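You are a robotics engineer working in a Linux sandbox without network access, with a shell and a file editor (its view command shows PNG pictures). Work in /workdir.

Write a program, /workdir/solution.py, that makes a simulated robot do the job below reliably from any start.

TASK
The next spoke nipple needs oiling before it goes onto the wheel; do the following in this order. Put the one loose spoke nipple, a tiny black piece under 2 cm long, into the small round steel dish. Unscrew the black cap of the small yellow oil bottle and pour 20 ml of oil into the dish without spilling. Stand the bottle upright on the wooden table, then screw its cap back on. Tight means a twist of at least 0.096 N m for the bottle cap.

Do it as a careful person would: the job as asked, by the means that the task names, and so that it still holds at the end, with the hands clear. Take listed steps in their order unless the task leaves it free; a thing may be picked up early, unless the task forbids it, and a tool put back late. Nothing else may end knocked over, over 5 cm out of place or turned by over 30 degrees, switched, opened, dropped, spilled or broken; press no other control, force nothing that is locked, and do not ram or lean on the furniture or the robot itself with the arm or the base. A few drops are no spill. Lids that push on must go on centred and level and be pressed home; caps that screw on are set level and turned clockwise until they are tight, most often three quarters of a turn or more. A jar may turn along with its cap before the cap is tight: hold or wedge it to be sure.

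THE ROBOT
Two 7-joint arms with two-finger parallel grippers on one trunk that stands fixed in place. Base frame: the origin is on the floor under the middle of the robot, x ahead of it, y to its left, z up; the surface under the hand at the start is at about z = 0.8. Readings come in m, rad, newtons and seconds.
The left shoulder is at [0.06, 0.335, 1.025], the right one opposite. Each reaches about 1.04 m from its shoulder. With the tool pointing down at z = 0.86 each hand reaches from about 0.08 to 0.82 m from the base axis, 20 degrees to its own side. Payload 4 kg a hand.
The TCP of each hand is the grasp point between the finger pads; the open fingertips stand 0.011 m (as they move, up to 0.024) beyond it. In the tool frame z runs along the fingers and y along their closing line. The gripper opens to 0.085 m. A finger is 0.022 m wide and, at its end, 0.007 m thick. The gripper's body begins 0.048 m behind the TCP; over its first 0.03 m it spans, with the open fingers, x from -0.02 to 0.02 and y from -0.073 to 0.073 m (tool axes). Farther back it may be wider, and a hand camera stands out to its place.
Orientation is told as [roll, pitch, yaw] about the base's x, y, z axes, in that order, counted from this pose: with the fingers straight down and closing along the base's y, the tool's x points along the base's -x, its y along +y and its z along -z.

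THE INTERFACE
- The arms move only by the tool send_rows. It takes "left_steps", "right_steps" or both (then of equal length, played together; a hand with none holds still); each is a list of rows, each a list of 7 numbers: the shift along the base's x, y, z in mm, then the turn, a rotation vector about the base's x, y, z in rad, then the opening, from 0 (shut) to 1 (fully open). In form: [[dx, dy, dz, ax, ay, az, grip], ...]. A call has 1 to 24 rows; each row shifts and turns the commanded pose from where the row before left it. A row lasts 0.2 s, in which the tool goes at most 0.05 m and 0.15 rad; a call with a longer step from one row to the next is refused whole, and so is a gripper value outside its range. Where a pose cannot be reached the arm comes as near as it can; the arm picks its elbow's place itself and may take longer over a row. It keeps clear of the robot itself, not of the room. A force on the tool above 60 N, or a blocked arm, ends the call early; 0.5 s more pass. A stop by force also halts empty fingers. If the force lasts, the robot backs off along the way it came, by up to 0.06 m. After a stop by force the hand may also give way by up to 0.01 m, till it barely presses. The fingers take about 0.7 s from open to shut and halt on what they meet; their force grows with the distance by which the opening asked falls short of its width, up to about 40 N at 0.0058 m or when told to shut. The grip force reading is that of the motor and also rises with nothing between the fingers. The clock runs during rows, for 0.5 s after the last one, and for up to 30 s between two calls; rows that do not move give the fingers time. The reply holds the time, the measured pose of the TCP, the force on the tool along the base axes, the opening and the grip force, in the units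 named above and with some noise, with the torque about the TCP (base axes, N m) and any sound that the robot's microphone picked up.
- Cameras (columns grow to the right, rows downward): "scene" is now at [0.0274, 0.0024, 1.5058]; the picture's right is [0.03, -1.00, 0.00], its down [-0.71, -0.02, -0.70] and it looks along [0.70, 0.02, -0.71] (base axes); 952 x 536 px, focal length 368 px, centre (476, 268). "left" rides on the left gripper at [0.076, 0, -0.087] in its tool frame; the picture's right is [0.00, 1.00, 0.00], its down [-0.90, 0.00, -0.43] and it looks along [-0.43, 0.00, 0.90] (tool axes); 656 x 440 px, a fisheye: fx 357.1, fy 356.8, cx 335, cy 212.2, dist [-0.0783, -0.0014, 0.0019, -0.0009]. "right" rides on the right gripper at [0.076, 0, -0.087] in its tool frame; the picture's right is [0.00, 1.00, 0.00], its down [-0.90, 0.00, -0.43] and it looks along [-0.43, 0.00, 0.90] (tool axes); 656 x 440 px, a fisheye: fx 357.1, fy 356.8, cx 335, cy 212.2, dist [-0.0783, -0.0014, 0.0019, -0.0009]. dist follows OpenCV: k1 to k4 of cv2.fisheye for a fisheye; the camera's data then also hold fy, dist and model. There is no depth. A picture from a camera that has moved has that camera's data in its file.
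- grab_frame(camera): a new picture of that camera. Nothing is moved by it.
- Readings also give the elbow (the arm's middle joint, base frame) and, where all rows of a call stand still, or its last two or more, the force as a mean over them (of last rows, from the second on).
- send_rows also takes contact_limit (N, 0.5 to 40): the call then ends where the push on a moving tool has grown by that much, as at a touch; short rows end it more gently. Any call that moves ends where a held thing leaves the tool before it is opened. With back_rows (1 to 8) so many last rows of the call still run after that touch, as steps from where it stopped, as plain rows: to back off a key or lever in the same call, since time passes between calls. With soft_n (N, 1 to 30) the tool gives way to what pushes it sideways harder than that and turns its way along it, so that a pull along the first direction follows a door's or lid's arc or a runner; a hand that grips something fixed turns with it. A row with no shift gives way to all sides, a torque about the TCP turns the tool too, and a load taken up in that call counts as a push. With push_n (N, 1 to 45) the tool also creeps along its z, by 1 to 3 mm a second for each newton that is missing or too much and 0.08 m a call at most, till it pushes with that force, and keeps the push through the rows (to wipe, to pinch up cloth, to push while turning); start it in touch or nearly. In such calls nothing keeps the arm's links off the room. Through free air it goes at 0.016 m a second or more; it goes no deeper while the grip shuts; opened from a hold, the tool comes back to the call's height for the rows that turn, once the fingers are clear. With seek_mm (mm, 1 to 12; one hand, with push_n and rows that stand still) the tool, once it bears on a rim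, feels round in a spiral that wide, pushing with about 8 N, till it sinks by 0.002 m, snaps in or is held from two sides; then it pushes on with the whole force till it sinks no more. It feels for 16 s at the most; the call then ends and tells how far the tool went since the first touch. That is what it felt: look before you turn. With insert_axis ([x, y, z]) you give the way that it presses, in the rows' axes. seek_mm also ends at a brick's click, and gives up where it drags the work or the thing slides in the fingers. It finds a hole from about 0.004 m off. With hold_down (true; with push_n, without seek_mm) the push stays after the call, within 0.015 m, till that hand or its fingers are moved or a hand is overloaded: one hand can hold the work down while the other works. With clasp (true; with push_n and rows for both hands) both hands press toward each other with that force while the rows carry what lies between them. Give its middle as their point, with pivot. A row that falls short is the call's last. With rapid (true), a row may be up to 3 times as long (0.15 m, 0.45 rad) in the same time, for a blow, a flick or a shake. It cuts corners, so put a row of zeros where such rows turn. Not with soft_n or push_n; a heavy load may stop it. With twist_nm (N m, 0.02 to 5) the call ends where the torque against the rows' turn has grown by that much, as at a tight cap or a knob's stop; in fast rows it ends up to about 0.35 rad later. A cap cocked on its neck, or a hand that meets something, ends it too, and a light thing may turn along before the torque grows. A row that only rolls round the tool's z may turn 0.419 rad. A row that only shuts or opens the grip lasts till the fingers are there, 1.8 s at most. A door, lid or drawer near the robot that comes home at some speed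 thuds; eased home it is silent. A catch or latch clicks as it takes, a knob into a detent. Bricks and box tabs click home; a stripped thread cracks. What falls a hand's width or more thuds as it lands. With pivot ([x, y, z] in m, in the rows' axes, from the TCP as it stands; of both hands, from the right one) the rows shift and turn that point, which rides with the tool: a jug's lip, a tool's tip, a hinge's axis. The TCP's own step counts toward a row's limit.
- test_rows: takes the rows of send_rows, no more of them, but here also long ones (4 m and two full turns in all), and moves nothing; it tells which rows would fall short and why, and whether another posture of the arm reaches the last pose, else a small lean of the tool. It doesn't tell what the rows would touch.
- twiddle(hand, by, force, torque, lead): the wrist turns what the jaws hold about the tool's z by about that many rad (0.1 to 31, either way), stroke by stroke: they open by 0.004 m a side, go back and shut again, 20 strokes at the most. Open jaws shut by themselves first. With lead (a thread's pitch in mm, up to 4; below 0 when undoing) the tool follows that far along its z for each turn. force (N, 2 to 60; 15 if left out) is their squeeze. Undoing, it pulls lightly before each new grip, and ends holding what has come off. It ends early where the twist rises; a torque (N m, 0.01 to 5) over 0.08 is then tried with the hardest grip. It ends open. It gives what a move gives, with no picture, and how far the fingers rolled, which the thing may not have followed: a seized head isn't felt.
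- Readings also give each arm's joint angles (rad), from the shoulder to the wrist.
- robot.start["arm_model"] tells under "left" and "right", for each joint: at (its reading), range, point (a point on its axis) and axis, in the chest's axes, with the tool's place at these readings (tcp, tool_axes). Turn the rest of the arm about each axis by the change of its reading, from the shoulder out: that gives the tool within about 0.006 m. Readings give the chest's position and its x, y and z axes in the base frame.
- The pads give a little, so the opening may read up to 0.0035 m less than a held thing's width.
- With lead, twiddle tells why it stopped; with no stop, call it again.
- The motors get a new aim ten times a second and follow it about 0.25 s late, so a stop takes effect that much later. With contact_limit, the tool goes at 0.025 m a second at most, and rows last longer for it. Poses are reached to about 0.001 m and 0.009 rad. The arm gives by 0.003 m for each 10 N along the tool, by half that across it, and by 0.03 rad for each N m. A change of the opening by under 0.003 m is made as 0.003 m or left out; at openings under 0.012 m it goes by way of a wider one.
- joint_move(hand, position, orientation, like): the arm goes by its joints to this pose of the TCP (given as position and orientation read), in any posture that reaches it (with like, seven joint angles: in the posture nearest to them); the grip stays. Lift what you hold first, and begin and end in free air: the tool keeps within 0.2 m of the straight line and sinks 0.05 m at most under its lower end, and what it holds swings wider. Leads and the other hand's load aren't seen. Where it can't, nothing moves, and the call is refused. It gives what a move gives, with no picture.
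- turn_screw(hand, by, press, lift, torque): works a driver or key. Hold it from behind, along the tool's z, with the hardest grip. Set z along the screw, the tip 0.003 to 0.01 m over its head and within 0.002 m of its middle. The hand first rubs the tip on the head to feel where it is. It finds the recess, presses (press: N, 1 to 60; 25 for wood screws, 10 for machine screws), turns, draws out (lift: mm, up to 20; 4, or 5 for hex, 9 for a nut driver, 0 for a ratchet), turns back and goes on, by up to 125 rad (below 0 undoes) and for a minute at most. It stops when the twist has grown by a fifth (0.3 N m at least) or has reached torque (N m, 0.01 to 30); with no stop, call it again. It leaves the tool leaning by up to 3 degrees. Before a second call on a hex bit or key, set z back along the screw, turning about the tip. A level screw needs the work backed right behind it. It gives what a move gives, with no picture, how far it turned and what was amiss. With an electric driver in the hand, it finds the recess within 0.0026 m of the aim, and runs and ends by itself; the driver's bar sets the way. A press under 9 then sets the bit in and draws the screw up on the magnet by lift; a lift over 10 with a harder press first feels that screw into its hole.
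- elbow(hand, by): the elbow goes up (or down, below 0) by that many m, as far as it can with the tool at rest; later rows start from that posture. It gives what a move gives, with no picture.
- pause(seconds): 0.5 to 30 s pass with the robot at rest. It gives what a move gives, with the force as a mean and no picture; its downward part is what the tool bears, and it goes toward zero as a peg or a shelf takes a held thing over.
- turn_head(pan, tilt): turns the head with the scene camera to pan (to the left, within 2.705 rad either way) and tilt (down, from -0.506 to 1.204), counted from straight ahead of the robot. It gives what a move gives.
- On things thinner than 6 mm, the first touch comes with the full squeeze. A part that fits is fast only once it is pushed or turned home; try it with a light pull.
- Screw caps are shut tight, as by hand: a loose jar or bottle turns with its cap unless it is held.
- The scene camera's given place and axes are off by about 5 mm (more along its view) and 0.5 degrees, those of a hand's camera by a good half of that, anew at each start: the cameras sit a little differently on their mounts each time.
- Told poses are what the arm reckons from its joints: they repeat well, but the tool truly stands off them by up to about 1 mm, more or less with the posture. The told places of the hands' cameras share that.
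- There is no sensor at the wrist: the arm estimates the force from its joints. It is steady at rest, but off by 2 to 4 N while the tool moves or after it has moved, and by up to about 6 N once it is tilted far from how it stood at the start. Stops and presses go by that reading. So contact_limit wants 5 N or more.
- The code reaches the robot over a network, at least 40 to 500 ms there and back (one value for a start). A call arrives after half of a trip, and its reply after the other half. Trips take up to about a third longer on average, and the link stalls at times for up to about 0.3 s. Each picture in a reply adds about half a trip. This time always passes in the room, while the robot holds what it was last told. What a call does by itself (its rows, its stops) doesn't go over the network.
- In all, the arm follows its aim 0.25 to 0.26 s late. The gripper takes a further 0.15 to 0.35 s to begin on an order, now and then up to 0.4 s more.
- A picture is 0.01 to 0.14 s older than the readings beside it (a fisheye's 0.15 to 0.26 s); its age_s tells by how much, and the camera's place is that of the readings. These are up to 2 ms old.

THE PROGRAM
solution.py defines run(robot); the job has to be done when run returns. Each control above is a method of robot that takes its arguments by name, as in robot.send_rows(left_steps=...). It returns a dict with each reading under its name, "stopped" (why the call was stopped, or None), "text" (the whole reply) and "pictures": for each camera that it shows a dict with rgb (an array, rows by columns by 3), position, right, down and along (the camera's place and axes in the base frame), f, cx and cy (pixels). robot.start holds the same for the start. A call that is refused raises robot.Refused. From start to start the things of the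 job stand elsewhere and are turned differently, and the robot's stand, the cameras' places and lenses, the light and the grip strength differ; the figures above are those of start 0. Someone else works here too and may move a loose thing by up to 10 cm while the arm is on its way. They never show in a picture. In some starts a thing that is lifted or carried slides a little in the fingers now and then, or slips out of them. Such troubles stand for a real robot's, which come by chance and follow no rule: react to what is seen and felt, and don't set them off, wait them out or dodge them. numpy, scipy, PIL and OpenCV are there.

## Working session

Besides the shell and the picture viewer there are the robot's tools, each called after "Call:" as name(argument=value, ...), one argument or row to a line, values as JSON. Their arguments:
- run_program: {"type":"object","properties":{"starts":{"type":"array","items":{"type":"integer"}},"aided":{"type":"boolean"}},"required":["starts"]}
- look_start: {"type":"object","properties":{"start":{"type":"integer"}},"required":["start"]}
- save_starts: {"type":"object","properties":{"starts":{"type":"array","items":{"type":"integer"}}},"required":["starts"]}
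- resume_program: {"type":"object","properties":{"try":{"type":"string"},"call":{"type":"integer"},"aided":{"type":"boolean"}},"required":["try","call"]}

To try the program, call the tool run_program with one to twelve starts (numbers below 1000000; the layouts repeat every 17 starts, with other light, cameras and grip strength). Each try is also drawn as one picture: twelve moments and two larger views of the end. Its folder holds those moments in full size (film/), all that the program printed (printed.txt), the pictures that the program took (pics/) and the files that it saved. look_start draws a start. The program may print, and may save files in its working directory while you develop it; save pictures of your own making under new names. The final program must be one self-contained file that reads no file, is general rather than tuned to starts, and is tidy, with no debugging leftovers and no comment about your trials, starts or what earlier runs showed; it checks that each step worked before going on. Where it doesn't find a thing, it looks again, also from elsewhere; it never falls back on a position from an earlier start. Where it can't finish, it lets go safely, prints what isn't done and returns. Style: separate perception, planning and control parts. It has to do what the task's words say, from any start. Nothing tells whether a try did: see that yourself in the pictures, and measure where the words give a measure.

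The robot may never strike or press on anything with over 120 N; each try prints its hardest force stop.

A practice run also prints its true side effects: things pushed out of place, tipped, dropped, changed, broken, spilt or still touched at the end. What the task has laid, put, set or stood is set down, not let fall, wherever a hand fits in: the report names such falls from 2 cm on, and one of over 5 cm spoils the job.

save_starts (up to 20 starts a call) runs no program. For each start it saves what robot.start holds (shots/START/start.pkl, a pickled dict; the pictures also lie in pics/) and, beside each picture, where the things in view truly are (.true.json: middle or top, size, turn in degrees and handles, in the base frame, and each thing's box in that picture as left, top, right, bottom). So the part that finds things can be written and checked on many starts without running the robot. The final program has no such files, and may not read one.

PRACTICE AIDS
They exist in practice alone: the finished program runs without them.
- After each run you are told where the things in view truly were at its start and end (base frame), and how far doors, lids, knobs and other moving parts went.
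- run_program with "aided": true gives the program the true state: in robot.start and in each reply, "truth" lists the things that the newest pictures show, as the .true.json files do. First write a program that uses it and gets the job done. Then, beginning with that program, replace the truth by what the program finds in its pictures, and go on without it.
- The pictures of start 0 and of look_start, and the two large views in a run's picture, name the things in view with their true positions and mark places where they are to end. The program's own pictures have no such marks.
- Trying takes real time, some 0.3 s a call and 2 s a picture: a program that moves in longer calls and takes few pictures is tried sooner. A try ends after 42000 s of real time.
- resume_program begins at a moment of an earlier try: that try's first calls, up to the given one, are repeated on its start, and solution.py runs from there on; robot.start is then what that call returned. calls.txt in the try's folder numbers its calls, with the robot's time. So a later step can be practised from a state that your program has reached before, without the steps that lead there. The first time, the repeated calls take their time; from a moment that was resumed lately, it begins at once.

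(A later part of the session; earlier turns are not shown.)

```bash
cd /workdir; ls; ls dev dev/src; wc -l dev/src/*; cat runs/026_start73/log.txt | head -100
```

```text
dev
pics
runs
shots
solution.py
start0
dev:
build.py
chk.py
core.py
dbg.py
det.py
e1.py
e2.py
e3.py
e4.py
e5.py
e6.py
ed.py
fing.py
fitbottle.py
fitdish.py
fitdish2.py
g1.py
geo.py
lib0.py
mont.py
n1.py
plot.py
src
src_v1
src_v2
t2.py
t3.py
t4.py
t_.py
tc2.py
tc3.py
tcap.py
tdet.py
thb.py
tset.py
x1.py
x2.py
x3.py
x4.py

dev/src:
a_head.py
b_see.py
c_plan.py
d_ctl.py
e_job.py
   97 dev/src/a_head.py
  521 dev/src/b_see.py
  175 dev/src/c_plan.py
  177 dev/src/d_ctl.py
  569 dev/src/e_job.py
 1539 total
[  0   0.0] mount left [-1.0257  0.4331 -2.7713 -0.4812  0.1263  0.7278] 0.9300
[  0   0.0] mount right [ 0.9281  1.8598 -6.448  -0.8698  0.1418  0.6425] 1.0000
[  0   0.0] STEP get_ready
[  1   3.0] posture left [-0.24  0.14  0.01  1.59 -0.    1.4   2.6 ] [0.4199 0.4205 1.0803]
[  2   5.3] posture right [-0.07  0.12 -0.08  1.62  0.01  1.4   2.63] [ 0.4197 -0.3306  1.0804]
[  2   5.3] STEP put_nipple_in_dish
[  4   8.8] sight nipple <0.5600 -0.2219 0.8030 s0.76 h173> <0.6497 -0.3314 0.8030 s0.10 h75> T [0.557, -0.221, 0.803] tilt 83 z [0.797, 0.808]
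[  6  11.1] confirm nipple <0.5578 -0.2210 0.8030 s0.94 h170> <0.5810 -0.2441 0.8030 s0.11 h161> T [0.557, -0.221, 0.803] tilt 83 z [0.797, 0.808]
[  8  13.0] confirm nipple <0.5574 -0.2214 0.8030 s0.97 h168> <0.5815 -0.1937 0.8030 s0.32 h13> T [0.557, -0.221, 0.803] tilt 83 z [0.797, 0.808]
[ 10  17.0] send_rows right [ 0.5569 -0.2216  0.824 ] w 0.0235 q7 2.6700 stopped in row 7 (right hand): TOUCH
[ 16  25.9] DROPPED
[ 16  25.9] SETBACK forced drop
[ 16  25.9] STEP put_nipple_in_dish
[ 18  27.9] sight dish <0.4457 -0.1085 0.8204 s0.87 hU> <0.4960 -0.0074 0.8203 s0.11 hU> T [0.446, -0.109, 0.811] tilt 0 z [0.8, 0.821]
[ 18  27.9] in dish <0.4585 -0.1407 0.8104 s0.28 h12> <0.4700 -0.1654 0.8104 s0.10 h140>
[ 20  30.8] sight nipple <0.5071 -0.1489 0.8030 s0.99 h0> <0.6478 -0.3328 0.8030 s0.27 h98> T [0.507, -0.148, 0.803] tilt 83 z [0.797, 0.808]
[ 22  33.3] confirm nipple <0.5295 -0.1699 0.8030 s0.18 h54> <0.5007 -0.1483 0.8030 s0.12 h96> T [0.507, -0.148, 0.803] tilt 83 z [0.797, 0.808]
[ 22  33.3] SETBACK the nipple is no longer where it was
[ 22  33.3] STEP put_nipple_in_dish
[ 24  35.8] sight dish <0.4460 -0.1083 0.8203 s0.83 hU> T [0.446, -0.109, 0.811] tilt 0 z [0.8, 0.821]
[ 24  35.8] in dish <0.4982 -0.1466 0.8103 s0.13 h1> <0.4473 -0.1429 0.8103 s0.12 h177> <0.4191 -0.1417 0.8103 s0.11 h132>
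[ 26  38.3] sight nipple <0.6006 -0.2586 0.8030 s0.12 h93> <0.5999 -0.0423 0.8030 s0.05 h48> T [0.507, -0.148, 0.803] tilt 83 z [0.797, 0.808]
[ 31  41.9] sight nipple <0.5050 -0.1478 0.8030 s0.70 h2> <0.5956 -0.2580 0.8030 s0.13 h86> T [0.507, -0.148, 0.803] tilt 83 z [0.797, 0.808]
[ 33  44.1] confirm nipple <0.5306 -0.1685 0.8030 s0.37 h7> <0.5688 -0.1191 0.8030 s0.16 h9> T [0.507, -0.148, 0.803] tilt 83 z [0.797, 0.808]
[ 33  44.1] SETBACK the nipple is no longer where it was
[ 33  44.1] STEP put_nipple_in_dish
[ 35  46.7] sight dish <0.4462 -0.1084 0.8203 s0.84 hU> T [0.446, -0.109, 0.811] tilt 0 z [0.8, 0.821]
[ 35  46.7] in dish <0.4981 -0.1466 0.8103 s0.17 h4> <0.4201 -0.1424 0.8103 s0.06 h134> <0.4478 -0.1429 0.8103 s0.06 h4>
[ 37  49.1] sight nipple <0.5049 -0.1483 0.8030 s0.68 h0> <0.5974 -0.2565 0.8030 s0.11 h99> T [0.507, -0.148, 0.803] tilt 83 z [0.797, 0.808]
[ 39  51.4] confirm nipple <0.5046 -0.1478 0.8030 s0.83 h0> <0.5276 -0.1709 0.8030 s0.33 h43> T [0.507, -0.148, 0.803] tilt 83 z [0.797, 0.808]
[ 41  53.2] confirm nipple <0.5450 -0.1265 0.8030 s0.54 h179> <0.5219 -0.1170 0.8030 s0.41 h22> T [0.507, -0.148, 0.803] tilt 83 z [0.797, 0.808]
[ 41  53.2] SETBACK the nipple is no longer where it was
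[ 41  53.2] STEP put_nipple_in_dish
[ 43  55.9] sight dish <0.4463 -0.1084 0.8202 s0.84 hU> T [0.446, -0.109, 0.811] tilt 0 z [0.8, 0.821]
[ 43  55.9] in dish <0.4484 -0.1430 0.8102 s0.12 h1> <0.4758 -0.1221 0.8102 s0.11 h67> <0.4197 -0.1420 0.8102 s0.11 h135>
[ 45  58.2] sight nipple <0.5046 -0.1479 0.8030 s0.63 h4> <0.5959 -0.2572 0.8030 s0.09 h101> T [0.507, -0.148, 0.803] tilt 83 z [0.797, 0.808]
[ 47  60.5] confirm nipple <0.5041 -0.1484 0.8030 s0.66 h0> <0.5289 -0.1684 0.8030 s0.30 h43> T [0.507, -0.148, 0.803] tilt 83 z [0.797, 0.808]
[ 49  62.3] confirm nipple <0.5229 -0.1177 0.8030 s0.39 h21> <0.5421 -0.1694 0.8030 s0.33 h0> T [0.507, -0.148, 0.803] tilt 83 z [0.797, 0.808]
[ 49  62.3] SETBACK the nipple is no longer where it was
[ 49  62.3] STEP clear_hands
```

```bash
cd /workdir; cat dev/src/e_job.py
```

```text
# ======================================================================================
# The job
# ======================================================================================

CLEAR_SCORE = {"nipple": 0.3, "dish": 0.45, "bottle": 0.6, "cap": 0.55}
OIL_WANTED = 20.0
FIRST_DOSE = 10.5
TIGHTENING = 0.2
THREAD_PITCH = 2.5
DRY_ROLL = np.radians(65)
GREATEST_ROLL = np.radians(140)


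class Job:
    """The steps of the job. Each begins from what the hands hold and see, so it can be tried again."""

    def __init__(self, robot):
        self.rig = Rig(robot)
        self.left, self.right = Hand(self.rig, "left", 1.7 * BOTTLE_RADIUS), Hand(self.rig, "right", 0.0025)
        pictures = robot.start["pictures"]
        self.views = [hand.view(pictures[hand.name]) for hand in (self.left, self.right)]
        self.free = np.concatenate([bare_wood(view) for view in self.views])
        self.views.append(View(pictures["scene"]))
        self.places = {}
        self.nipple_lifted, self.capped = False, True
        self.bottle = self.cap = None
        self.spot = self.seated_cap_top = None
        self.gauge, self.oil, self.roll = None, 0.0, DRY_ROLL

    # ---------------------------------------------------------------- finding things

    def see(self, thing, view, area=WORK_AREA, lone=True):
        if thing == "bottle":
            return see_bottle(view, area, self.capped)
        if thing == "dish":
            return see_dish(view, area)
        if thing == "cap":
            return see_cap(view, area)
        return see_nipple(view, area, lone)

    def likely_places(self, thing, hand):
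        """Where a thing was last seen, then where it shows in new pictures from one lookout after another."""
        if thing in self.places:
            yield self.places[thing]
        for lookout in (None,) + LOOKOUTS[hand.name]:
            if lookout:
                hand.rise()
                hand.move(from_above(at_height(lookout, 1.06), hand=hand.name))
                self.views = [hand.look(), View(self.rig.picture("scene"))]
            elif thing in self.places:
                self.views = [self.left.look(), self.right.look(), View(self.rig.picture("scene"))]
            sightings = [s for view in self.views for s in self.see(thing, view) if within_reach(hand.name, s.place)]
            for sighting in agree(sightings)[:2]:
                if sighting.score > 0.35:
                    yield sighting.place

    def roughly(self, thing, hand):
        """The best known place of a thing."""
        for place in self.likely_places(thing, hand):
            self.places[thing] = place
            return place
        raise Setback(f"the {thing} is nowhere to be seen")

    def locate(self, thing, hand, go_near):
        """Takes the hand to each likely place of a thing till its camera shows the thing clearly."""
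        for place in self.likely_places(thing, hand):
            go_near(place)
            sighting = self.sight(thing, hand.look(), place)
            if sighting:
                return sighting
        raise Setback(f"the {thing} is nowhere to be seen")

    def sight(self, thing, view, near):
        """Notes and gives a clear sighting of a thing near a place, or None."""
        sightings = self.see(thing, view, around(near, 0.16))
        dbg("sight", thing, sightings[:2], truth(self.rig, thing)) #DBG
        if not sightings or sightings[0].score < CLEAR_SCORE[thing]:
            return None
        self.places[thing] = sightings[0].place
        return sightings[0]

    def confirm(self, thing, view):
        """Sights a thing once more, where it was seen just before."""
        place = self.places[thing]
        sightings = self.see(thing, view, around(place, 0.07), lone=False)
        dbg("confirm", thing, sightings[:2], truth(self.rig, thing)) #DBG
        for sighting in sightings:
            if apart(sighting.place, place) < 0.012 and sighting.score > 0.6 * CLEAR_SCORE[thing]:
                self.places[thing] = sighting.place
                return sighting
        raise Setback(f"the {thing} is no longer where it was")

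    def follow_dish(self, view):
        """The dish's rim, near where it was seen just before."""
        dish = fit_dish(view, self.places["dish"], slide=9)
        dbg("follow dish", dish) #DBG
        if dish.score < 0.3:
            raise Setback("the dish is no longer where it was")
        self.places["dish"] = dish.place
        return dish.place

    def park(self, hand):
        hand.rise()
        hand.move(parked(hand.name))

    def get_ready(self):
        """Brings both arms into the postures that leave their wrists most room."""
        for hand in (self.left, self.right):
            hand.rise(1.04)
            hand.take_posture(parked(hand.name), PARKED_JOINTS[hand.name])

    def fly(self, pose, **options):
        """Takes the right hand to a pose, over the dish, and over the bottle if that stands near the way."""
        start, over = self.right.pose, []
        if apart(start.place, pose.place) > 0.012:
            near = apart_from_line(self.places["bottle"], start.place, pose.place) < 0.20
            height = CLEAR_HEIGHT if near else LOW_HEIGHT
            over = [raised(end, height - end.place[2]) for end in (start, pose) if end.place[2] < height - 0.005]
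        self.right.move(*over, pose, **options)

    # ---------------------------------------------------------------- the nipple

    def put_nipple_in_dish(self):
        nipple, dish = self.roughly("nipple", self.right), self.roughly("dish", self.right)
        if min(apart([nipple, dish], self.roughly("bottle", self.left))) < 0.10:
            self.move_bottle_away_from(nipple, 0.10)
        if not self.right.holding:
            if self.nipple_lifted and self.nipple_lies_in_dish():
                return
            self.pick_up_nipple()
        self.lay_nipple_in_dish()
        if not self.nipple_lies_in_dish():
            raise Setback("the nipple is not in the dish")

    def pick_up_nipple(self):
        hand = self.right
        nipple = self.locate("nipple", hand, lambda place: self.fly(from_above(at_height(place, CLEAR_HEIGHT))))
        for height in (0.05, 0.018):
            yaw = pinch_yaw(nipple, self.places["dish"])
            self.fly(tips_at(at_height(nipple.place, TABLE + height), yaw), opening=0.28)
            nipple = self.confirm("nipple", hand.look())
        hand.pinch(tips_at(at_height(nipple.place, TABLE), yaw), clearance=0.001)
        self.nipple_lifted = True
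        hand.rise(LOW_HEIGHT, speed=0.1)

    def sight_dish(self):
        """The dish, from where the right hand's camera sees all of it past the fingers."""
        def go_near(place):
            self.fly(from_above(at_height(place, TABLE + 0.077) + [0.02, 0, 0]), speed=0.15)

        return self.locate("dish", self.right, go_near).place

    def lay_nipple_in_dish(self):
        hand = self.right
        dish = self.sight_dish()
        if apart(hand.pose.place, dish) > 0.04:
            dish = self.sight_dish()
        hand.move(tips_at(dish + 0.018 * UP), speed=0.1)
        dish = self.follow_dish(hand.look())
        if not hand.holding:
            raise Setback("the nipple has slipped out")
        self.lay_nipple_at(dish - 0.012 * UP)

    def lay_nipple_at(self, place):
        hand, floor = self.right, tips_at(place)
        self.fly(raised(floor, 0.006), speed=0.08)
        if not hand.feel_down(floor.place[2] - 0.012, floor.place[2]):
            raise Setback("the fingers met nothing to lay the nipple on")
        hand.move(raised(hand.pose, 0.001))
        hand.grip(0.25)
        hand.rise(LOW_HEIGHT, speed=0.1)

    def nipple_lies_in_dish(self):
        self.right.opening = 1.0
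        dish = self.sight_dish()
        return shows_nipple_in_dish(self.right.newest_view, dish)

    # ---------------------------------------------------------------- the bottle

    def let_go_of_bottle(self):
        """Opens the left hand and takes it back along its fingers and up."""
        hand = self.left
        if hand.opening < 1:
            hand.grip(1.0)
        if hand.pose.place[2] < TABLE + NECK_TOP + 0.015:
            hand.move(Pose(hand.pose.place - 0.07 * hand.pose.axes[:, 2], hand.pose.axes), speed=0.12)
        hand.rise()

    def take_bottle(self):
        hand, dish = self.left, self.places["dish"]

        def go_near(place):
            hand.move(from_the_side(place, side_yaw(place, dish)[0], back=0.12, up=0.08))

        self.let_go_of_bottle()
        bottle = self.locate("bottle", hand, go_near)
        yaw = side_yaw(bottle.place, dish)[0]
        hand.move(from_the_side(bottle.place, yaw, back=0.12, up=0.08), from_the_side(bottle.place, yaw, back=0.06))
        bottle = self.confirm("bottle", hand.look())
        hand.move(from_the_side(bottle.place, yaw), speed=0.1)
        self.close_on_bottle(yaw)

    def close_on_bottle(self, yaw):
        """With the open fingers round the standing bottle: centres them on it and shuts them."""
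        hand = self.left
        bottle = fit_standing_bottle(hand.look(), self.places["bottle"], self.capped, doubt=0.006)
        dbg("close on", bottle, truth(self.rig, "bottle")) #DBG
        if bottle.score < 0.5:
            raise Setback("the bottle is not between the fingers")
        grasp = from_the_side(bottle.place, yaw)
        if np.linalg.norm(grasp.place - hand.pose.place) > 0.0012:
            hand.settle(grasp)
        if abs(hand.grip(0.0) - 2 * BOTTLE_RADIUS) > 0.005:
            hand.grip(1.0)
            raise Setback("the fingers missed the bottle")
        view = hand.look()
        self.places["bottle"] = foot = fit_standing_bottle(view, bottle.place, self.capped).place
        self.bottle = Held.from_base(hand.pose, foot)
        if self.capped and self.seated_cap_top is None:
            self.seated_cap_top = measure_cap_top(view, foot)
            dbg("seated", self.seated_cap_top) #DBG

    def bottle_sits_well(self):
        """Measures anew how the bottle sits in the left hand; tells whether it can be poured like this."""
        if not self.left.holding:
            raise Setback("the bottle has slipped out")
        held, score = fit_held_bottle(self.left.look(), self.left.pose, self.bottle, self.capped)
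        dbg("held bottle", held.foot * 1000, held.axis, round(score, 2), truth_held(self.rig, self.left.pose, "bottle")) #DBG
        slid = np.linalg.norm(held.at(SIDE_GRIP) - self.bottle.at(SIDE_GRIP))
        if score > 0.6:
            self.bottle = held
        return score > 0.6 and slid < 0.01

    def stand_bottle_at(self, spot):
        """Carries the bottle to a spot, sets it down, lets it stand free and takes hold of it again."""
        hand = self.left
        yaw = side_yaw(spot, self.places["dish"])[0]
        axes = facing(yaw, SIDE_LEAN)
        hand.move(upright(self.bottle, axes, at_height(spot, TABLE + 0.04)), speed=0.15, rate=0.5)
        margin = 0.008 if self.bottle_sits_well() else 0.02
        down = upright(self.bottle, axes, at_height(spot, TABLE))
        hand.move(raised(down, margin), speed=0.1)
        if not hand.feel_down(down.place[2] - 0.012, down.place[2]):
            raise Setback("the bottle did not meet the table")
        self.places["bottle"] = spot
        hand.grip(0.8)
        self.close_on_bottle(yaw)

    def choose_spot(self, near, keep_off=()):
        dish = self.places["dish"]
        self.spot = at_height(work_spot(near, dish, self.free, [(dish, 0.10), *keep_off]), TABLE)
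        dbg("spot", self.spot) #DBG

    def bring_bottle_to_work_spot(self, keep_off=()):
        if not self.left.holding:
            self.take_bottle()
        foot = self.bottle.in_base(self.left.pose)[0]
        self.choose_spot(foot, keep_off)
        if np.linalg.norm(self.spot - foot) > 0.003:
            self.left.rise(TABLE + SIDE_GRIP + 0.035, speed=0.1)
            self.stand_bottle_at(self.spot)

    def move_bottle_away_from(self, place, distance):
        """Makes room for the right hand to work low over the table."""
        self.park(self.right)
        self.bring_bottle_to_work_spot(keep_off=[(place, distance)])
        self.let_go_of_bottle()
        self.park(self.left)

    def stand_bottle(self):
        """Leaves the bottle standing on the table, newly gripped if it was in the air or had slipped out."""
        SAVE[0] = None #DBG
        if not self.left.holding:
            self.stand_by()
            self.take_bottle()
        elif self.bottle.in_base(self.left.pose)[0][2] > TABLE + 0.002:
            self.choose_spot(self.spot)
            self.stand_by()
            self.stand_bottle_at(self.spot)

    # ---------------------------------------------------------------- the cap

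    def over_neck(self, height):
        """A pose of the right hand from which its camera sees the neck past the fingers."""
        return from_above(at_height(self.places["bottle"], TABLE + height) + [0.012, 0, 0])

    def sight_neck(self):
        """The bottle's foot as the right hand's camera sees it."""
        bottle = fit_standing_bottle(self.right.look(), self.places["bottle"], self.capped, doubt=0.004)
        dbg("neck", bottle, "left says", self.places["bottle"], truth(self.rig, "bottle")) #DBG
        return bottle.place if bottle.score > 0.45 else self.places["bottle"]

    def around_cap(self):
        """Puts the open right fingers round the cap on the bottle."""
        hand = self.right
        hand.rise()
        hand.move(self.over_neck(0.17), self.over_neck(0.14), opening=0.42)
        grasp = from_above(at_height(self.sight_neck(), TABLE + CAP_TOP + 0.009))
        hand.move(raised(grasp, 0.022), speed=0.1)
        hand.settle(grasp)

    def unscrew_cap(self):
        hand = self.right
        if not self.left.holding and apart(hand.pose.place, PARKED["right"]) > 0.02:
            self.park(hand)
        self.bring_bottle_to_work_spot()
        dbg_hook(self, "before") #DBG
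        if self.capped:
            self.twist_cap_off()
        self.look_at_cap()
        if self.capped:
            raise Setback("the cap is still on the bottle")

    def twist_cap_off(self):
        self.around_cap()
        for _ in range(3):
            self.right.twiddle(-12, force=30, torque=0.6, lead=-THREAD_PITCH)
            if self.right.holding:
                self.cap, self.capped = CAP_IN_HAND, False
                return
        raise Setback("the cap has not come off")

    def look_at_cap(self):
        """Takes the right hand off the bottle and notes whether the cap is on it."""
        self.right.rise(speed=0.08)
        self.right.unwind()
        self.capped = shows_cap_on_bottle(self.left.look(), self.places["bottle"])

    def carry_cap(self, pose):
        hand = self.right
        hand.rise()
        *through, _ = past_the_dish(hand.pose.place, pose.place, self.places["dish"])
        hand.move(*(from_above(place) for place in through), pose)

    def cap_sits_well(self, view):
        """Measures anew how the cap sits in the right hand; tells whether it can be put on like this."""
        held, score = fit_held_cap(view, self.right.pose, self.cap)
        dbg("held cap", held.foot * 1000, held.axis, round(score, 2), truth_held(self.rig, self.right.pose, "cap")) #DBG
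        if score > 0.5:
            self.cap = held
        return score > 0.5 and np.linalg.norm(held.foot - CAP_IN_HAND.foot) < 0.0045 and held.axis[2] < -0.998

    def set_cap_on_neck(self):
        hand = self.right
        self.carry_cap(self.over_neck(0.17))
        hand.move(self.over_neck(0.14))
        neck = at_height(self.sight_neck(), TABLE + NECK_TOP)
        if not self.cap_sits_well(hand.newest_view):
            self.put_cap_down()
            raise Setback("the cap has slid in the fingers")
        on_rim = upright(self.cap, hand.pose.axes, neck)
        hand.move(raised(on_rim, 0.008), speed=0.1)
        hand.settle(raised(on_rim, 0.003))
        dbg("above", truth(self.rig, "cap", True), truth(self.rig, "bottle")) #DBG
        rim = on_rim.place[2]
        hand.feel_down(rim - 0.014, rim)
        dbg("sunk", rim - hand.pose.place[2], truth(self.rig, "cap", True)) #DBG
        if hand.pose.place[2] > rim - 0.004:
            hand.send([[0] * 6] * 2, push_n=8, seek_mm=4)
            dbg("sought", rim - hand.pose.place[2], truth(self.rig, "cap", True)) #DBG
        if hand.pose.place[2] > rim - 0.004 and not hand.is_held_back():
            raise Setback("the cap does not go over the neck")
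        self.capped = True

    def tighten_cap(self):
        """Turns the cap clockwise; tells whether it has borne the tightening twist without giving."""
        for _ in range(5):
            rolled, why = self.right.twiddle(12, force=20, torque=TIGHTENING, lead=THREAD_PITCH)
            if "nothing" in why or (rolled < 0.25 and "twist" in why):
                break
        return rolled < 0.25 and "twist" in why

    def screw_cap_on(self):
        hand = self.right
        if not self.capped and not hand.holding:
            self.fetch_cap()
        self.bring_bottle_to_work_spot()
        if self.capped:
            self.around_cap()
        else:
            self.set_cap_on_neck()
        tight = self.tighten_cap()
        hand.grip(0.42)
        self.look_at_cap()
        if not (self.capped and tight):
            raise Setback("the cap has not got tight")
        proud = measure_cap_top(self.left.newest_view, self.places["bottle"]) - self.seated_cap_top
        dbg("proud", proud, truth(self.rig, "cap")) #DBG
        if proud > 0.0015:
            self.twist_cap_off()
            raise Setback("the cap has stuck before it was home")

    # ---------------------------------------------------------------- the cap on the table

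    def put_cap_down(self):
        """Sets the cap down on bare wood; one that is not upright gets a quarter turn."""
        hand = self.right
        free = self.free[(apart(self.free, self.places["dish"]) > 0.11)
                         & (self.free[:, 1] < self.places["bottle"][1] - 0.15)]
        if not len(free):
            raise Setback("there is no free place for the cap")
        spot = free[np.argmin(apart(free, LOOKOUTS["right"][0]))]
        down = setting_down(self.cap, spot)
        self.carry_cap(raised(down, CLEAR_HEIGHT - down.place[2]))
        hand.move(raised(down, 0.014))
        hand.feel_down(down.place[2] - 0.01, down.place[2] + 0.01)
        hand.grip(0.42)
        self.places["cap"] = spot
        hand.rise(LOW_HEIGHT, speed=0.1)

    def pick_up_cap(self):
        """Finds the cap on the table and takes it from above, whichever way up it is."""
        hand = self.right
        self.places.setdefault("cap", hand.pose.place)
        cap = self.locate("cap", hand, lambda place: self.fly(from_above(at_height(place, CLEAR_HEIGHT)), opening=1.0))
        if apart(cap.place, self.places["bottle"]) < 0.10:
            self.move_bottle_away_from(cap.place, 0.10)
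        self.fly(from_above(at_height(cap.place, LOW_HEIGHT)), opening=0.42)
        cap = self.confirm("cap", hand.look())
        grasp = tips_at(at_height(cap.place, TABLE), pinch_yaw(cap, self.places["dish"]))
        if cap.axis[2] < 0.5:
            grasp = Pose(grasp.place + 0.005 * grasp.axes[:, 0], grasp.axes)
        hand.move(raised(grasp, 0.03))
        hand.pinch(grasp, clearance=0.003)
        self.cap = Held.from_base(hand.pose, cap.place - CAP_HEIGHT / 2 * cap.axis, cap.axis)
        hand.rise(LOW_HEIGHT, speed=0.1)

    def fetch_cap(self):
        """Takes the cap from the table, tipping it over till it stands on its open end."""
        self.let_go_of_bottle()
        self.park(self.left)
        for _ in range(4):
            self.pick_up_cap()
            if self.cap.axis[2] < -0.998:
                del self.places["cap"]
                return
            self.put_cap_down()
        raise Setback("the cap does not stand upright")

    # ---------------------------------------------------------------- the oil

    def stand_by(self):
        """Takes the right hand to a place near its lookout that leaves the left hand all the room it needs."""
        plan = Pouring(self.places["dish"])
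        place = at_height(plan.lookout.place, STAND_BY_HEIGHT)
        place[1] = min(place[1], self.spot[1] - 0.14, self.left.pose.place[1] - 0.10)
        self.right.rise(STAND_BY_HEIGHT)
        self.carry_cap(from_above(place, plan.yaw - np.pi / 2))

    def approach_dish(self, dish):
        """Brings the upright bottle beside the dish, and the right hand's camera to look into it."""
        self.places["dish"], plan = dish, Pouring(dish)
        self.stand_by()
        self.left.rise(TABLE + SIDE_GRIP + 0.04, speed=0.1)
        self.left.move(plan.beside(self.bottle), speed=0.12, rate=0.4)
        self.right.move(raised(plan.lookout, STAND_BY_HEIGHT - plan.lookout.place[2]), plan.lookout)

    def pour_oil(self):
        left, right = self.left, self.right
        self.stand_bottle()
        SAVE[0] = self if WEIGH else None #DBG
        plan = Pouring(self.locate("dish", right, self.approach_dish).place)
        if apart(right.pose.place, plan.lookout.place) > 0.01:
            plan = Pouring(self.locate("dish", right, self.approach_dish).place)
        if not self.bottle_sits_well():
            raise Setback("the bottle has slid in the fingers")
        if self.oil < 0.1:
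            self.gauge = Gauge(right.newest_view, plan.dish)
        left.move(plan.pose(self.bottle, np.radians(20)), speed=0.1, rate=0.4)
        try:
            self.meter_oil(plan)
        finally:
            if left.holding:
                self.tip(plan, np.radians(20), rate=0.7)

    def tip(self, plan, roll, rate):
        """Rolls the bottle about its lip, to this angle from upright."""
        now = -turn_between(facing(plan.yaw, SIDE_LEAN), self.left.pose.axes) @ self.left.pose.axes[:, 2]
        count = int(abs(roll - now) / (rate * ROW_TIME)) + 1
        self.left.follow([plan.pose(self.bottle, angle) for angle in np.linspace(now, roll, count + 1)[1:]])

    def look_into_dish(self, plan):
        """A new picture for the gauge, the dish's rim in it, and what may hide parts of the dish."""
        view = self.right.look()
        plan.dish = self.follow_dish(view)
        return view, plan.dish, bottle_and_fingers(self.left.pose, self.bottle)

    def tip_further(self, plan, by, rate, seconds):
        if self.roll + by > GREATEST_ROLL:
            raise Setback("the bottle gives no more oil")
        self.roll += by
        self.tip(plan, self.roll, rate)
        if seconds:
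            self.rig.call("pause", seconds=seconds)

    def oil_at_rest(self, plan):
        """Stops the flow, waits for the oil to calm and gauges it."""
        self.tip(plan, self.roll - np.radians(18), rate=0.4)
        dbg_held(self) #DBG
        for _ in range(4):
            self.rig.call("pause", seconds=3)
            sight = self.look_into_dish(plan)
            colour, level = self.gauge.by_colour(*sight), self.gauge.by_level(*sight)
            dbg("rest %.2f" % np.degrees(self.roll), "oil %.1f %.1f" % (colour, level), np.round(self.gauge.info, 3)) #DBG
            if level > colour - 4.5:
                break
        return (colour + np.clip(level, colour - 4.5, colour + 4.5)) / 2

    def meter_oil(self, plan):
        """Tips the bottle till most of the oil has run, then adds what is missing in small doses."""
        if dbg_dry(self, plan): return #DBG
        while self.oil < FIRST_DOSE:
            step, wait = (3, 0) if self.oil < 0.1 else (1, 0.8)
            self.tip_further(plan, np.radians(step), rate=0.4, seconds=wait)
            self.oil = self.gauge.by_colour(*self.look_into_dish(plan))
            dbg("pour %.1f" % np.degrees(self.roll), "oil %.1f" % self.oil, np.round(self.gauge.info, 2)) #DBG
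        self.rig.call("pause", seconds=2.5)
        self.oil = self.oil_at_rest(plan)
        while self.oil < OIL_WANTED - 0.35:
            self.tip_further(plan, further_roll(self.roll, OIL_WANTED - self.oil), rate=0.12, seconds=4)
            self.oil = self.oil_at_rest(plan)

    # ---------------------------------------------------------------- the whole

    def clear_hands(self):
        """Lets go of all that is held, on the table, and takes both hands away."""
        if self.left.holding:
            self.stand_bottle()
        if self.right.holding and not self.capped:
            self.put_cap_down()
        elif self.right.holding and self.cap is None:
            self.lay_nipple_at(at_height(self.places["nipple"], TABLE))
        self.right.grip(0.42)
        self.right.rise()
        self.let_go_of_bottle()
        self.park(self.right)
        dbg_hook(self, "after") #DBG
        self.park(self.left)


def tried(step, attempts=5):
    """Does a step, again after each setback; tells whether it worked in the end."""
    for _ in range(attempts):
        try:
            dbg("STEP", step.__name__) #DBG
            step()
            return True
        except Setback as setback:
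            dbg("SETBACK", setback) #DBG
            print(f"Setback: {setback}.")
    return False


def run(robot):
    job = Job(robot)
    dbg_resume(job) #DBG
    steps = (("put the nipple into the dish", job.put_nipple_in_dish),
             ("unscrew the cap", job.unscrew_cap),
             ("pour the oil", job.pour_oil),
             ("stand the bottle on the table", job.stand_bottle),
             ("screw the cap back on", job.screw_cap_on))
    tried(job.get_ready, attempts=2)
    undone = []
    for name, step in steps:
        if (undone and job.capped) or not tried(step):
            undone.append(name)
    if not tried(job.clear_hands):
        undone.append("take the hands clear")
    print(f"Not done: {'; '.join(undone)}." if undone else f"Done, with about {job.oil:.0f} ml of oil in the dish.")
```

```bash
cd /workdir; cat dev/src/a_head.py dev/src/b_see.py | cut -c1-125 | head -330
```

```text
"""Oils a spoke nipple: nipple into the dish, cap off, 20 ml of oil in, bottle down, cap on.

The right hand takes the nipple and the cap, and its camera gauges the oil in the dish.
The left hand holds the bottle from the side and pours. Lengths are in m, angles in rad.
"""
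from collections import namedtuple

import cv2
import numpy as np
from scipy import ndimage
from scipy.spatial.transform import Rotation

# ======================================================================================
# Sizes and geometry
# ======================================================================================

TABLE = 0.8
WORK_AREA = ((0.22, 0.82), (-0.52, 0.58))

DISH_RADIUS = 0.0415
DISH_RIM = TABLE + 0.0203
DISH_DEPTH = 0.014

BOTTLE_RADIUS = 0.019
NECK_RADIUS = 0.006
NECK_TOP = 0.0941
SIDE_GRIP = 0.042
CAP_RADIUS = 0.0088
CAP_BORE = 0.0062
CAP_HEIGHT = 0.016
CAP_TOP = 0.0971

FINGER_REACH = 0.0241
FULL_OPENING = 0.085
SHOULDERS = {"left": np.array([0.06, 0.335, 1.025]), "right": np.array([0.06, -0.335, 1.025])}
WRIST_TO_TCP = 0.31

UP = np.array([0.0, 0.0, 1.0])
TOOL_DOWN = np.diag([-1.0, 1.0, -1.0])

Pose = namedtuple("Pose", "place axes")


class Held(namedtuple("Held", "foot axis")):
    """Foot and axis of a round thing in the fingers, in the tool's axes."""

    @classmethod
    def from_base(cls, tool, foot, axis=UP):
        return cls((foot - tool.place) @ tool.axes, axis @ tool.axes)

    def at(self, height):
        return self.foot + height * self.axis

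    def in_base(self, tool):
        return tool.place + tool.axes @ self.foot, tool.axes @ self.axis


class Setback(Exception):
    """Something did not go as planned; the step may be tried again."""


def turn(vector):
    return Rotation.from_rotvec(vector).as_matrix()


def turn_between(before, after):
    return Rotation.from_matrix(after @ before.T).as_rotvec()


def unit(vector):
    return vector / np.linalg.norm(vector, axis=-1, keepdims=True)


def at_height(place, z):
    return np.array([place[0], place[1], z])


def apart(one, other):
    """Distance as seen from above."""
    return np.linalg.norm(np.asarray(one)[..., :2] - np.asarray(other)[..., :2], axis=-1)


def apart_from_line(point, start, end):
    span = (end - start)[:2]
    share = np.clip((point - start)[:2] @ span / max(span @ span, 1e-12), 0, 1)
    return apart(point, start + share * (end - start))


def circle(middle, radius, count=120):
    angles = np.linspace(0, 2 * np.pi, count, endpoint=False)
    return middle + radius * np.stack([np.cos(angles), np.sin(angles), 0 * angles], -1)


def around(place, reach):
    return tuple((value - reach, value + reach) for value in place[:2])


# ======================================================================================
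# Perception: pictures, outlines and maps
# ======================================================================================

GLARE_WARMTH = 0.13

Sighting = namedtuple("Sighting", "place score axis", defaults=(UP,))
Edge = namedtuple("Edge", "pixels normals image least")


def warmth(rgb):
    """High on wood and oil, about zero on steel."""
    return (rgb[..., 0] - rgb[..., 2]) / (rgb[..., 0] + rgb[..., 2] + 40)


def yellowness(rgb):
    return (rgb[..., :2].min(-1) - rgb[..., 2]) / (rgb[..., :2].mean(-1) + 25)


def sample(image, pixels):
    flat = np.asarray(pixels, np.float32).reshape(-1, 2)
    count = len(flat)
    flat = np.pad(flat, ((0, -count % 512), (0, 0))).reshape(-1, 512, 2)
    values = cv2.remap(image, flat, None, cv2.INTER_LINEAR, borderMode=cv2.BORDER_REPLICATE)
    channels = image.shape[2:]
    return values.reshape(-1, *channels)[:count].reshape(*np.shape(pixels)[:-1], *channels)


class Camera:
    """Projection for one picture; `mount` corrects its told place and axes (shift, turn)."""

    def __init__(self, picture, mount=np.zeros(6)):
        axes = np.column_stack([picture["right"], picture["down"], picture["along"]])
        self.place = np.asarray(picture["position"], float) + axes @ mount[:3]
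        self.axes = axes @ turn(mount[3:])
        self.focal = np.array([picture["f"], picture.get("fy", picture["f"])])
        self.centre = np.array([picture["cx"], picture["cy"]])
        self.size = np.array(picture["rgb"].shape[1::-1])
        self.fisheye = picture.get("model") == "fisheye"
        self.distortion = picture["dist"] if self.fisheye else ()

    def _bend(self, angle):
        return 1 + sum(k * angle ** (2 * i + 2) for i, k in enumerate(self.distortion))

    def project(self, points):
        local = (np.asarray(points, float) - self.place) @ self.axes
        if not self.fisheye:
            return self.centre + self.focal * local[..., :2] / np.maximum(local[..., 2:], 1e-6)
        radial = np.linalg.norm(local[..., :2], axis=-1, keepdims=True) + 1e-12
        angle = np.minimum(np.arctan2(radial, local[..., 2:]), 1.5)
        return self.centre + self.focal * local[..., :2] * angle * self._bend(angle) / radial

    def rays(self, pixels):
        flat = (np.asarray(pixels, float) - self.centre) / self.focal
        if not self.fisheye:
            return unit(np.concatenate([flat, np.ones_like(flat[..., :1])], -1)) @ self.axes.T
        radial = np.linalg.norm(flat, axis=-1, keepdims=True) + 1e-12
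        angle = radial
        for _ in range(8):
            angle = radial / self._bend(angle)
        return np.concatenate([flat * np.sin(angle) / radial, np.cos(angle)], -1) @ self.axes.T

    def on_plane(self, pixels, z):
        rays = self.rays(pixels)
        return self.place + rays * (z - self.place[2]) / np.minimum(rays[..., 2:], -1e-3)

    def span(self, length, place):
        """How many px a length takes up at a place."""
        return length * self.focal[0] / np.linalg.norm(self.place - place)

    def shows(self, pixels):
        inside = ((pixels >= 2) & (pixels <= self.size - 3)).all(-1)
        if self.fisheye:
            inside &= np.linalg.norm(pixels - self.centre, axis=-1) < 0.93 * self.focal[0]
        return inside

    def edge(self, points, inward, image, least):
        """A stretch of outline; `image` falls from its points towards `inward`, `least` a pixel."""
        pixels = self.project(points)
        normals = unit(np.gradient(pixels, axis=0)[:, ::-1] * [1, -1] + 1e-12)
        normals *= np.where(((pixels - self.project(inward)) * normals).sum(1) < 0, -1, 1)[:, None]
        return Edge(pixels, normals, image, np.where(self.shows(pixels), least, np.inf))


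class View(Camera):
    """A picture, with the grey images in which outlines stand out; wide glare counts as wood."""

    def __init__(self, picture, mount=np.zeros(6)):
        super().__init__(picture, mount)
        self.rgb = picture["rgb"].astype(np.float32)
        self.light = np.sqrt(self.rgb[..., :2].mean(-1))
        glare = ndimage.binary_opening(self.rgb[..., :2].min(-1) > 240, iterations=3)
        self.warm = 10 * np.where(glare, np.maximum(warmth(self.rgb), GLARE_WARMTH), warmth(self.rgb))
        self.pale = -10 * yellowness(self.rgb)


def find_edges(edge, reach):
    """Along each normal: where the image rises most steeply (in px), and whether enough."""
    offsets = np.arange(-reach - 1.5, reach + 1.6, 0.25)
    along = (edge.normals[:, ::-1] * [1, -1])[:, None]
    spots = edge.pixels[:, None] + offsets[:, None] * edge.normals[:, None]
    profile = sum(sample(edge.image, spots + k * along) for k in (-1, 0, 1)) / 3
    slope = 4 * ndimage.gaussian_filter1d(profile, 3.0, axis=1, order=1, mode="nearest")[:, 5:-5]
    best = np.clip(slope.argmax(1), 1, slope.shape[1] - 2)
    low, peak, high = (slope[np.arange(len(best)), best + k] for k in (-1, 0, 1))
    fraction = np.clip(0.5 * (high - low) / np.maximum(2 * peak - low - high, 1e-9), -0.5, 0.5)
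    return offsets[5:-5][best] + 0.25 * fraction, (peak >= low) & (peak >= high) & (peak > edge.least)


def best_slide(edges, reach):
    """The shift in the picture, up to `reach` px, that lays the whole outline on most contrast."""
    steps = np.linspace(-reach, reach, 2 * int(reach / 1.5) + 1)
    shifts = np.stack(np.meshgrid(steps, steps), -1).reshape(-1, 1, 2)
    contrast = 0.0
    for pixels, normals, image, least in edges:
        rise = sample(image, pixels + shifts + 2 * normals) - sample(image, pixels + shifts - 2 * normals)
        contrast = contrast + np.clip(rise / (6 * least), -0.5, 1).sum(1)
    return shifts[np.argmax(contrast), 0]


def fit_outline(outline, start, spread, slide=0, play=2):
    """Fits the parameters of `outline` (which gives a list of Edges) to its picture.

    `spread` is how far each is expected to lie from `start`. The outline may first slide by `slide` px.
    Returns the parameters and the share of the outline that lies in a band of `play` px round an edge.
    """
    start, spread = np.asarray(start, float), np.asarray(spread, float)
    now, play = start, np.clip(play, 2, 5)
    for stage, reach in enumerate(((slide,) if slide else ()) + (play + 3, play + 1, play)):
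        edges = outline(now)
        pixels = np.concatenate([edge.pixels for edge in edges])
        normals = np.concatenate([edge.normals for edge in edges])
        if slide and stage == 0:
            offsets, found = normals @ best_slide(edges, slide), np.ones(len(pixels), bool)
        else:
            offsets, found = map(np.concatenate, zip(*(find_edges(edge, reach) for edge in edges)))
        moved = [np.concatenate([edge.pixels for edge in outline(now + step)])
                 for step in np.diag(0.02 * spread)]
        slopes = ((np.array(moved) - pixels) * normals).sum(-1).T / 0.02
        change = np.zeros(len(now))
        for width in np.array([4, 3, 2, 1.5, 1, 1, 1]) * max(0.5, reach / 4):
            weight = found / (1 + ((offsets - slopes @ change) / width) ** 2) ** 2
            stiffness = slopes.T @ (slopes * weight[:, None]) + np.eye(len(now))
            change = np.linalg.solve(stiffness, slopes.T @ (weight * offsets) - (now - start) / spread)
        now = now + change * spread
    return now, float(np.mean(found & (np.abs(offsets - slopes @ change) < reach / 2)))


class Map:
    """A picture laid flat on a level plane; rows run along x and columns along y."""

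    def __init__(self, view, z, step, area=WORK_AREA):
        self.step = step
        x, y = (np.arange(low, high, step) for low, high in area)
        self.points = np.stack(np.broadcast_arrays(x[:, None], y, z), -1)
        pixels = view.project(self.points)
        self.seen = view.shows(pixels)
        self.light = sample(view.light, pixels) ** 2
        self.warmth = sample(view.warm, pixels) / 10
        self.wood = max(np.percentile(self.warmth[self.seen], 75), 0.05) if self.seen.any() else 1.0

    def ring(self, inner, outer):
        reach = int(outer / self.step)
        radius = np.hypot(*np.mgrid[-reach:reach + 1, -reach:reach + 1]) * self.step
        return (radius >= inner) & (radius <= outer)

    def mean(self, image, inner, outer):
        """The mean over a ring round each point; beyond the map the image counts as 1."""
        ring = self.ring(inner, outer).astype(np.float32)
        rest = 1 - image.astype(np.float32)
        return 1 - cv2.filter2D(rest, -1, ring / ring.sum(), borderType=cv2.BORDER_CONSTANT)

    def darkness(self, reach):
        """How much darker each point is than its surroundings, from 0 to 1."""
        ground = cv2.medianBlur(self.light.astype(np.uint8), 2 * int(reach / self.step) + 1)
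        return np.where(self.seen, 1 - (self.light + 5) / (ground + 5.0), 0)

    def peaks(self, response, least):
        """The places and heights of the four highest peaks of a response."""
        highest_around = ndimage.maximum_filter(response, int(0.05 / self.step))
        tops = np.argwhere((response == highest_around) & (response > least))
        return sorted(((self.points[i, j], response[i, j]) for i, j in tops), key=lambda peak: -peak[1])[:4]

    def not_wood(self, darkness):
        return (darkness > 0.2) | (self.warmth < 0.45 * self.wood) | ~self.seen


# ======================================================================================
# Perception: the hand cameras' mounts and the things of the job
# ======================================================================================

PAD_EDGES = (((0.010, 0.0445, 0.0093), (0.010, 0.0485, 0.0093), 8),
             ((0.007, 0.0427, 0.011), (-0.007, 0.0427, 0.011), 16),
             ((-0.011, 0.04285, 0.004), (-0.011, 0.04285, -0.02), 20),
             ((0.011, 0.0492, 0.007), (0.011, 0.0492, 0.002), 6))


def measure_mount(picture, tool):
    """How a hand camera sits on its mount, from where it sees the fully open finger pads."""
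    light = np.sqrt(picture["rgb"].astype(np.float32).mean(-1))

    def outline(mount):
        camera = Camera(picture, mount)
        return [camera.edge(tool.place + (np.linspace(*line) * [1, side, 1]) @ tool.axes.T,
                            tool.place + tool.axes @ [0.004, side * 0.046, -0.005], light, 0.5)
                for side in (-1, 1) for line in PAD_EDGES]

    fits = [fit_outline(outline, [0, 0, depth, 0, 0, 0], [0.003] * 3 + [0.004] * 3, slide=21)
            for depth in (0.0, -0.005, 0.005)]
    return max(fits, key=lambda fit: fit[1])


def dark_spots(view, z, area, length, width, lone):
    """Sightings of dark things of about this length and width at height z; if `lone`, with bare wood round them."""
    flat = Map(view, z, 0.001, area)
    darkness = flat.darkness(max(0.012, 2.5 * width))
    clutter = flat.mean(flat.not_wood(darkness) & lone, 0.7 * length + 0.005, 0.7 * length + 0.018)
    solid = ndimage.grey_opening(darkness, footprint=flat.ring(0, 0.3 * width))
    labels, _ = ndimage.label(solid > 0.25)
    sightings = []
    for label, box in enumerate(ndimage.find_objects(labels), 1):
        peak = solid[box][labels[box] == label].max()
        points = flat.points[box][(labels[box] == label) & (solid[box] > 0.55 * peak)]
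        if len(points) < 12:
            continue
        spread, axes = np.linalg.eigh(np.cov(points[:, :2].T))
        misfit = (np.sqrt(12 * np.abs(spread)) - [width, length]) / [0.002 + 0.12 * width, 0.32 * length]
        lonely = np.exp(-clutter[tuple((side.start + side.stop) // 2 for side in box)] / 0.05)
        score = np.exp(-misfit @ misfit / 2) * min(peak / 0.6, 1) ** 2 * (0.2 + 0.8 * lonely)
        sightings.append(Sighting(points.mean(0), score, at_height(axes[:, 1], 0)))
    return sorted((s for s in sightings if s.score > 0.05), key=lambda s: -s.score)
```

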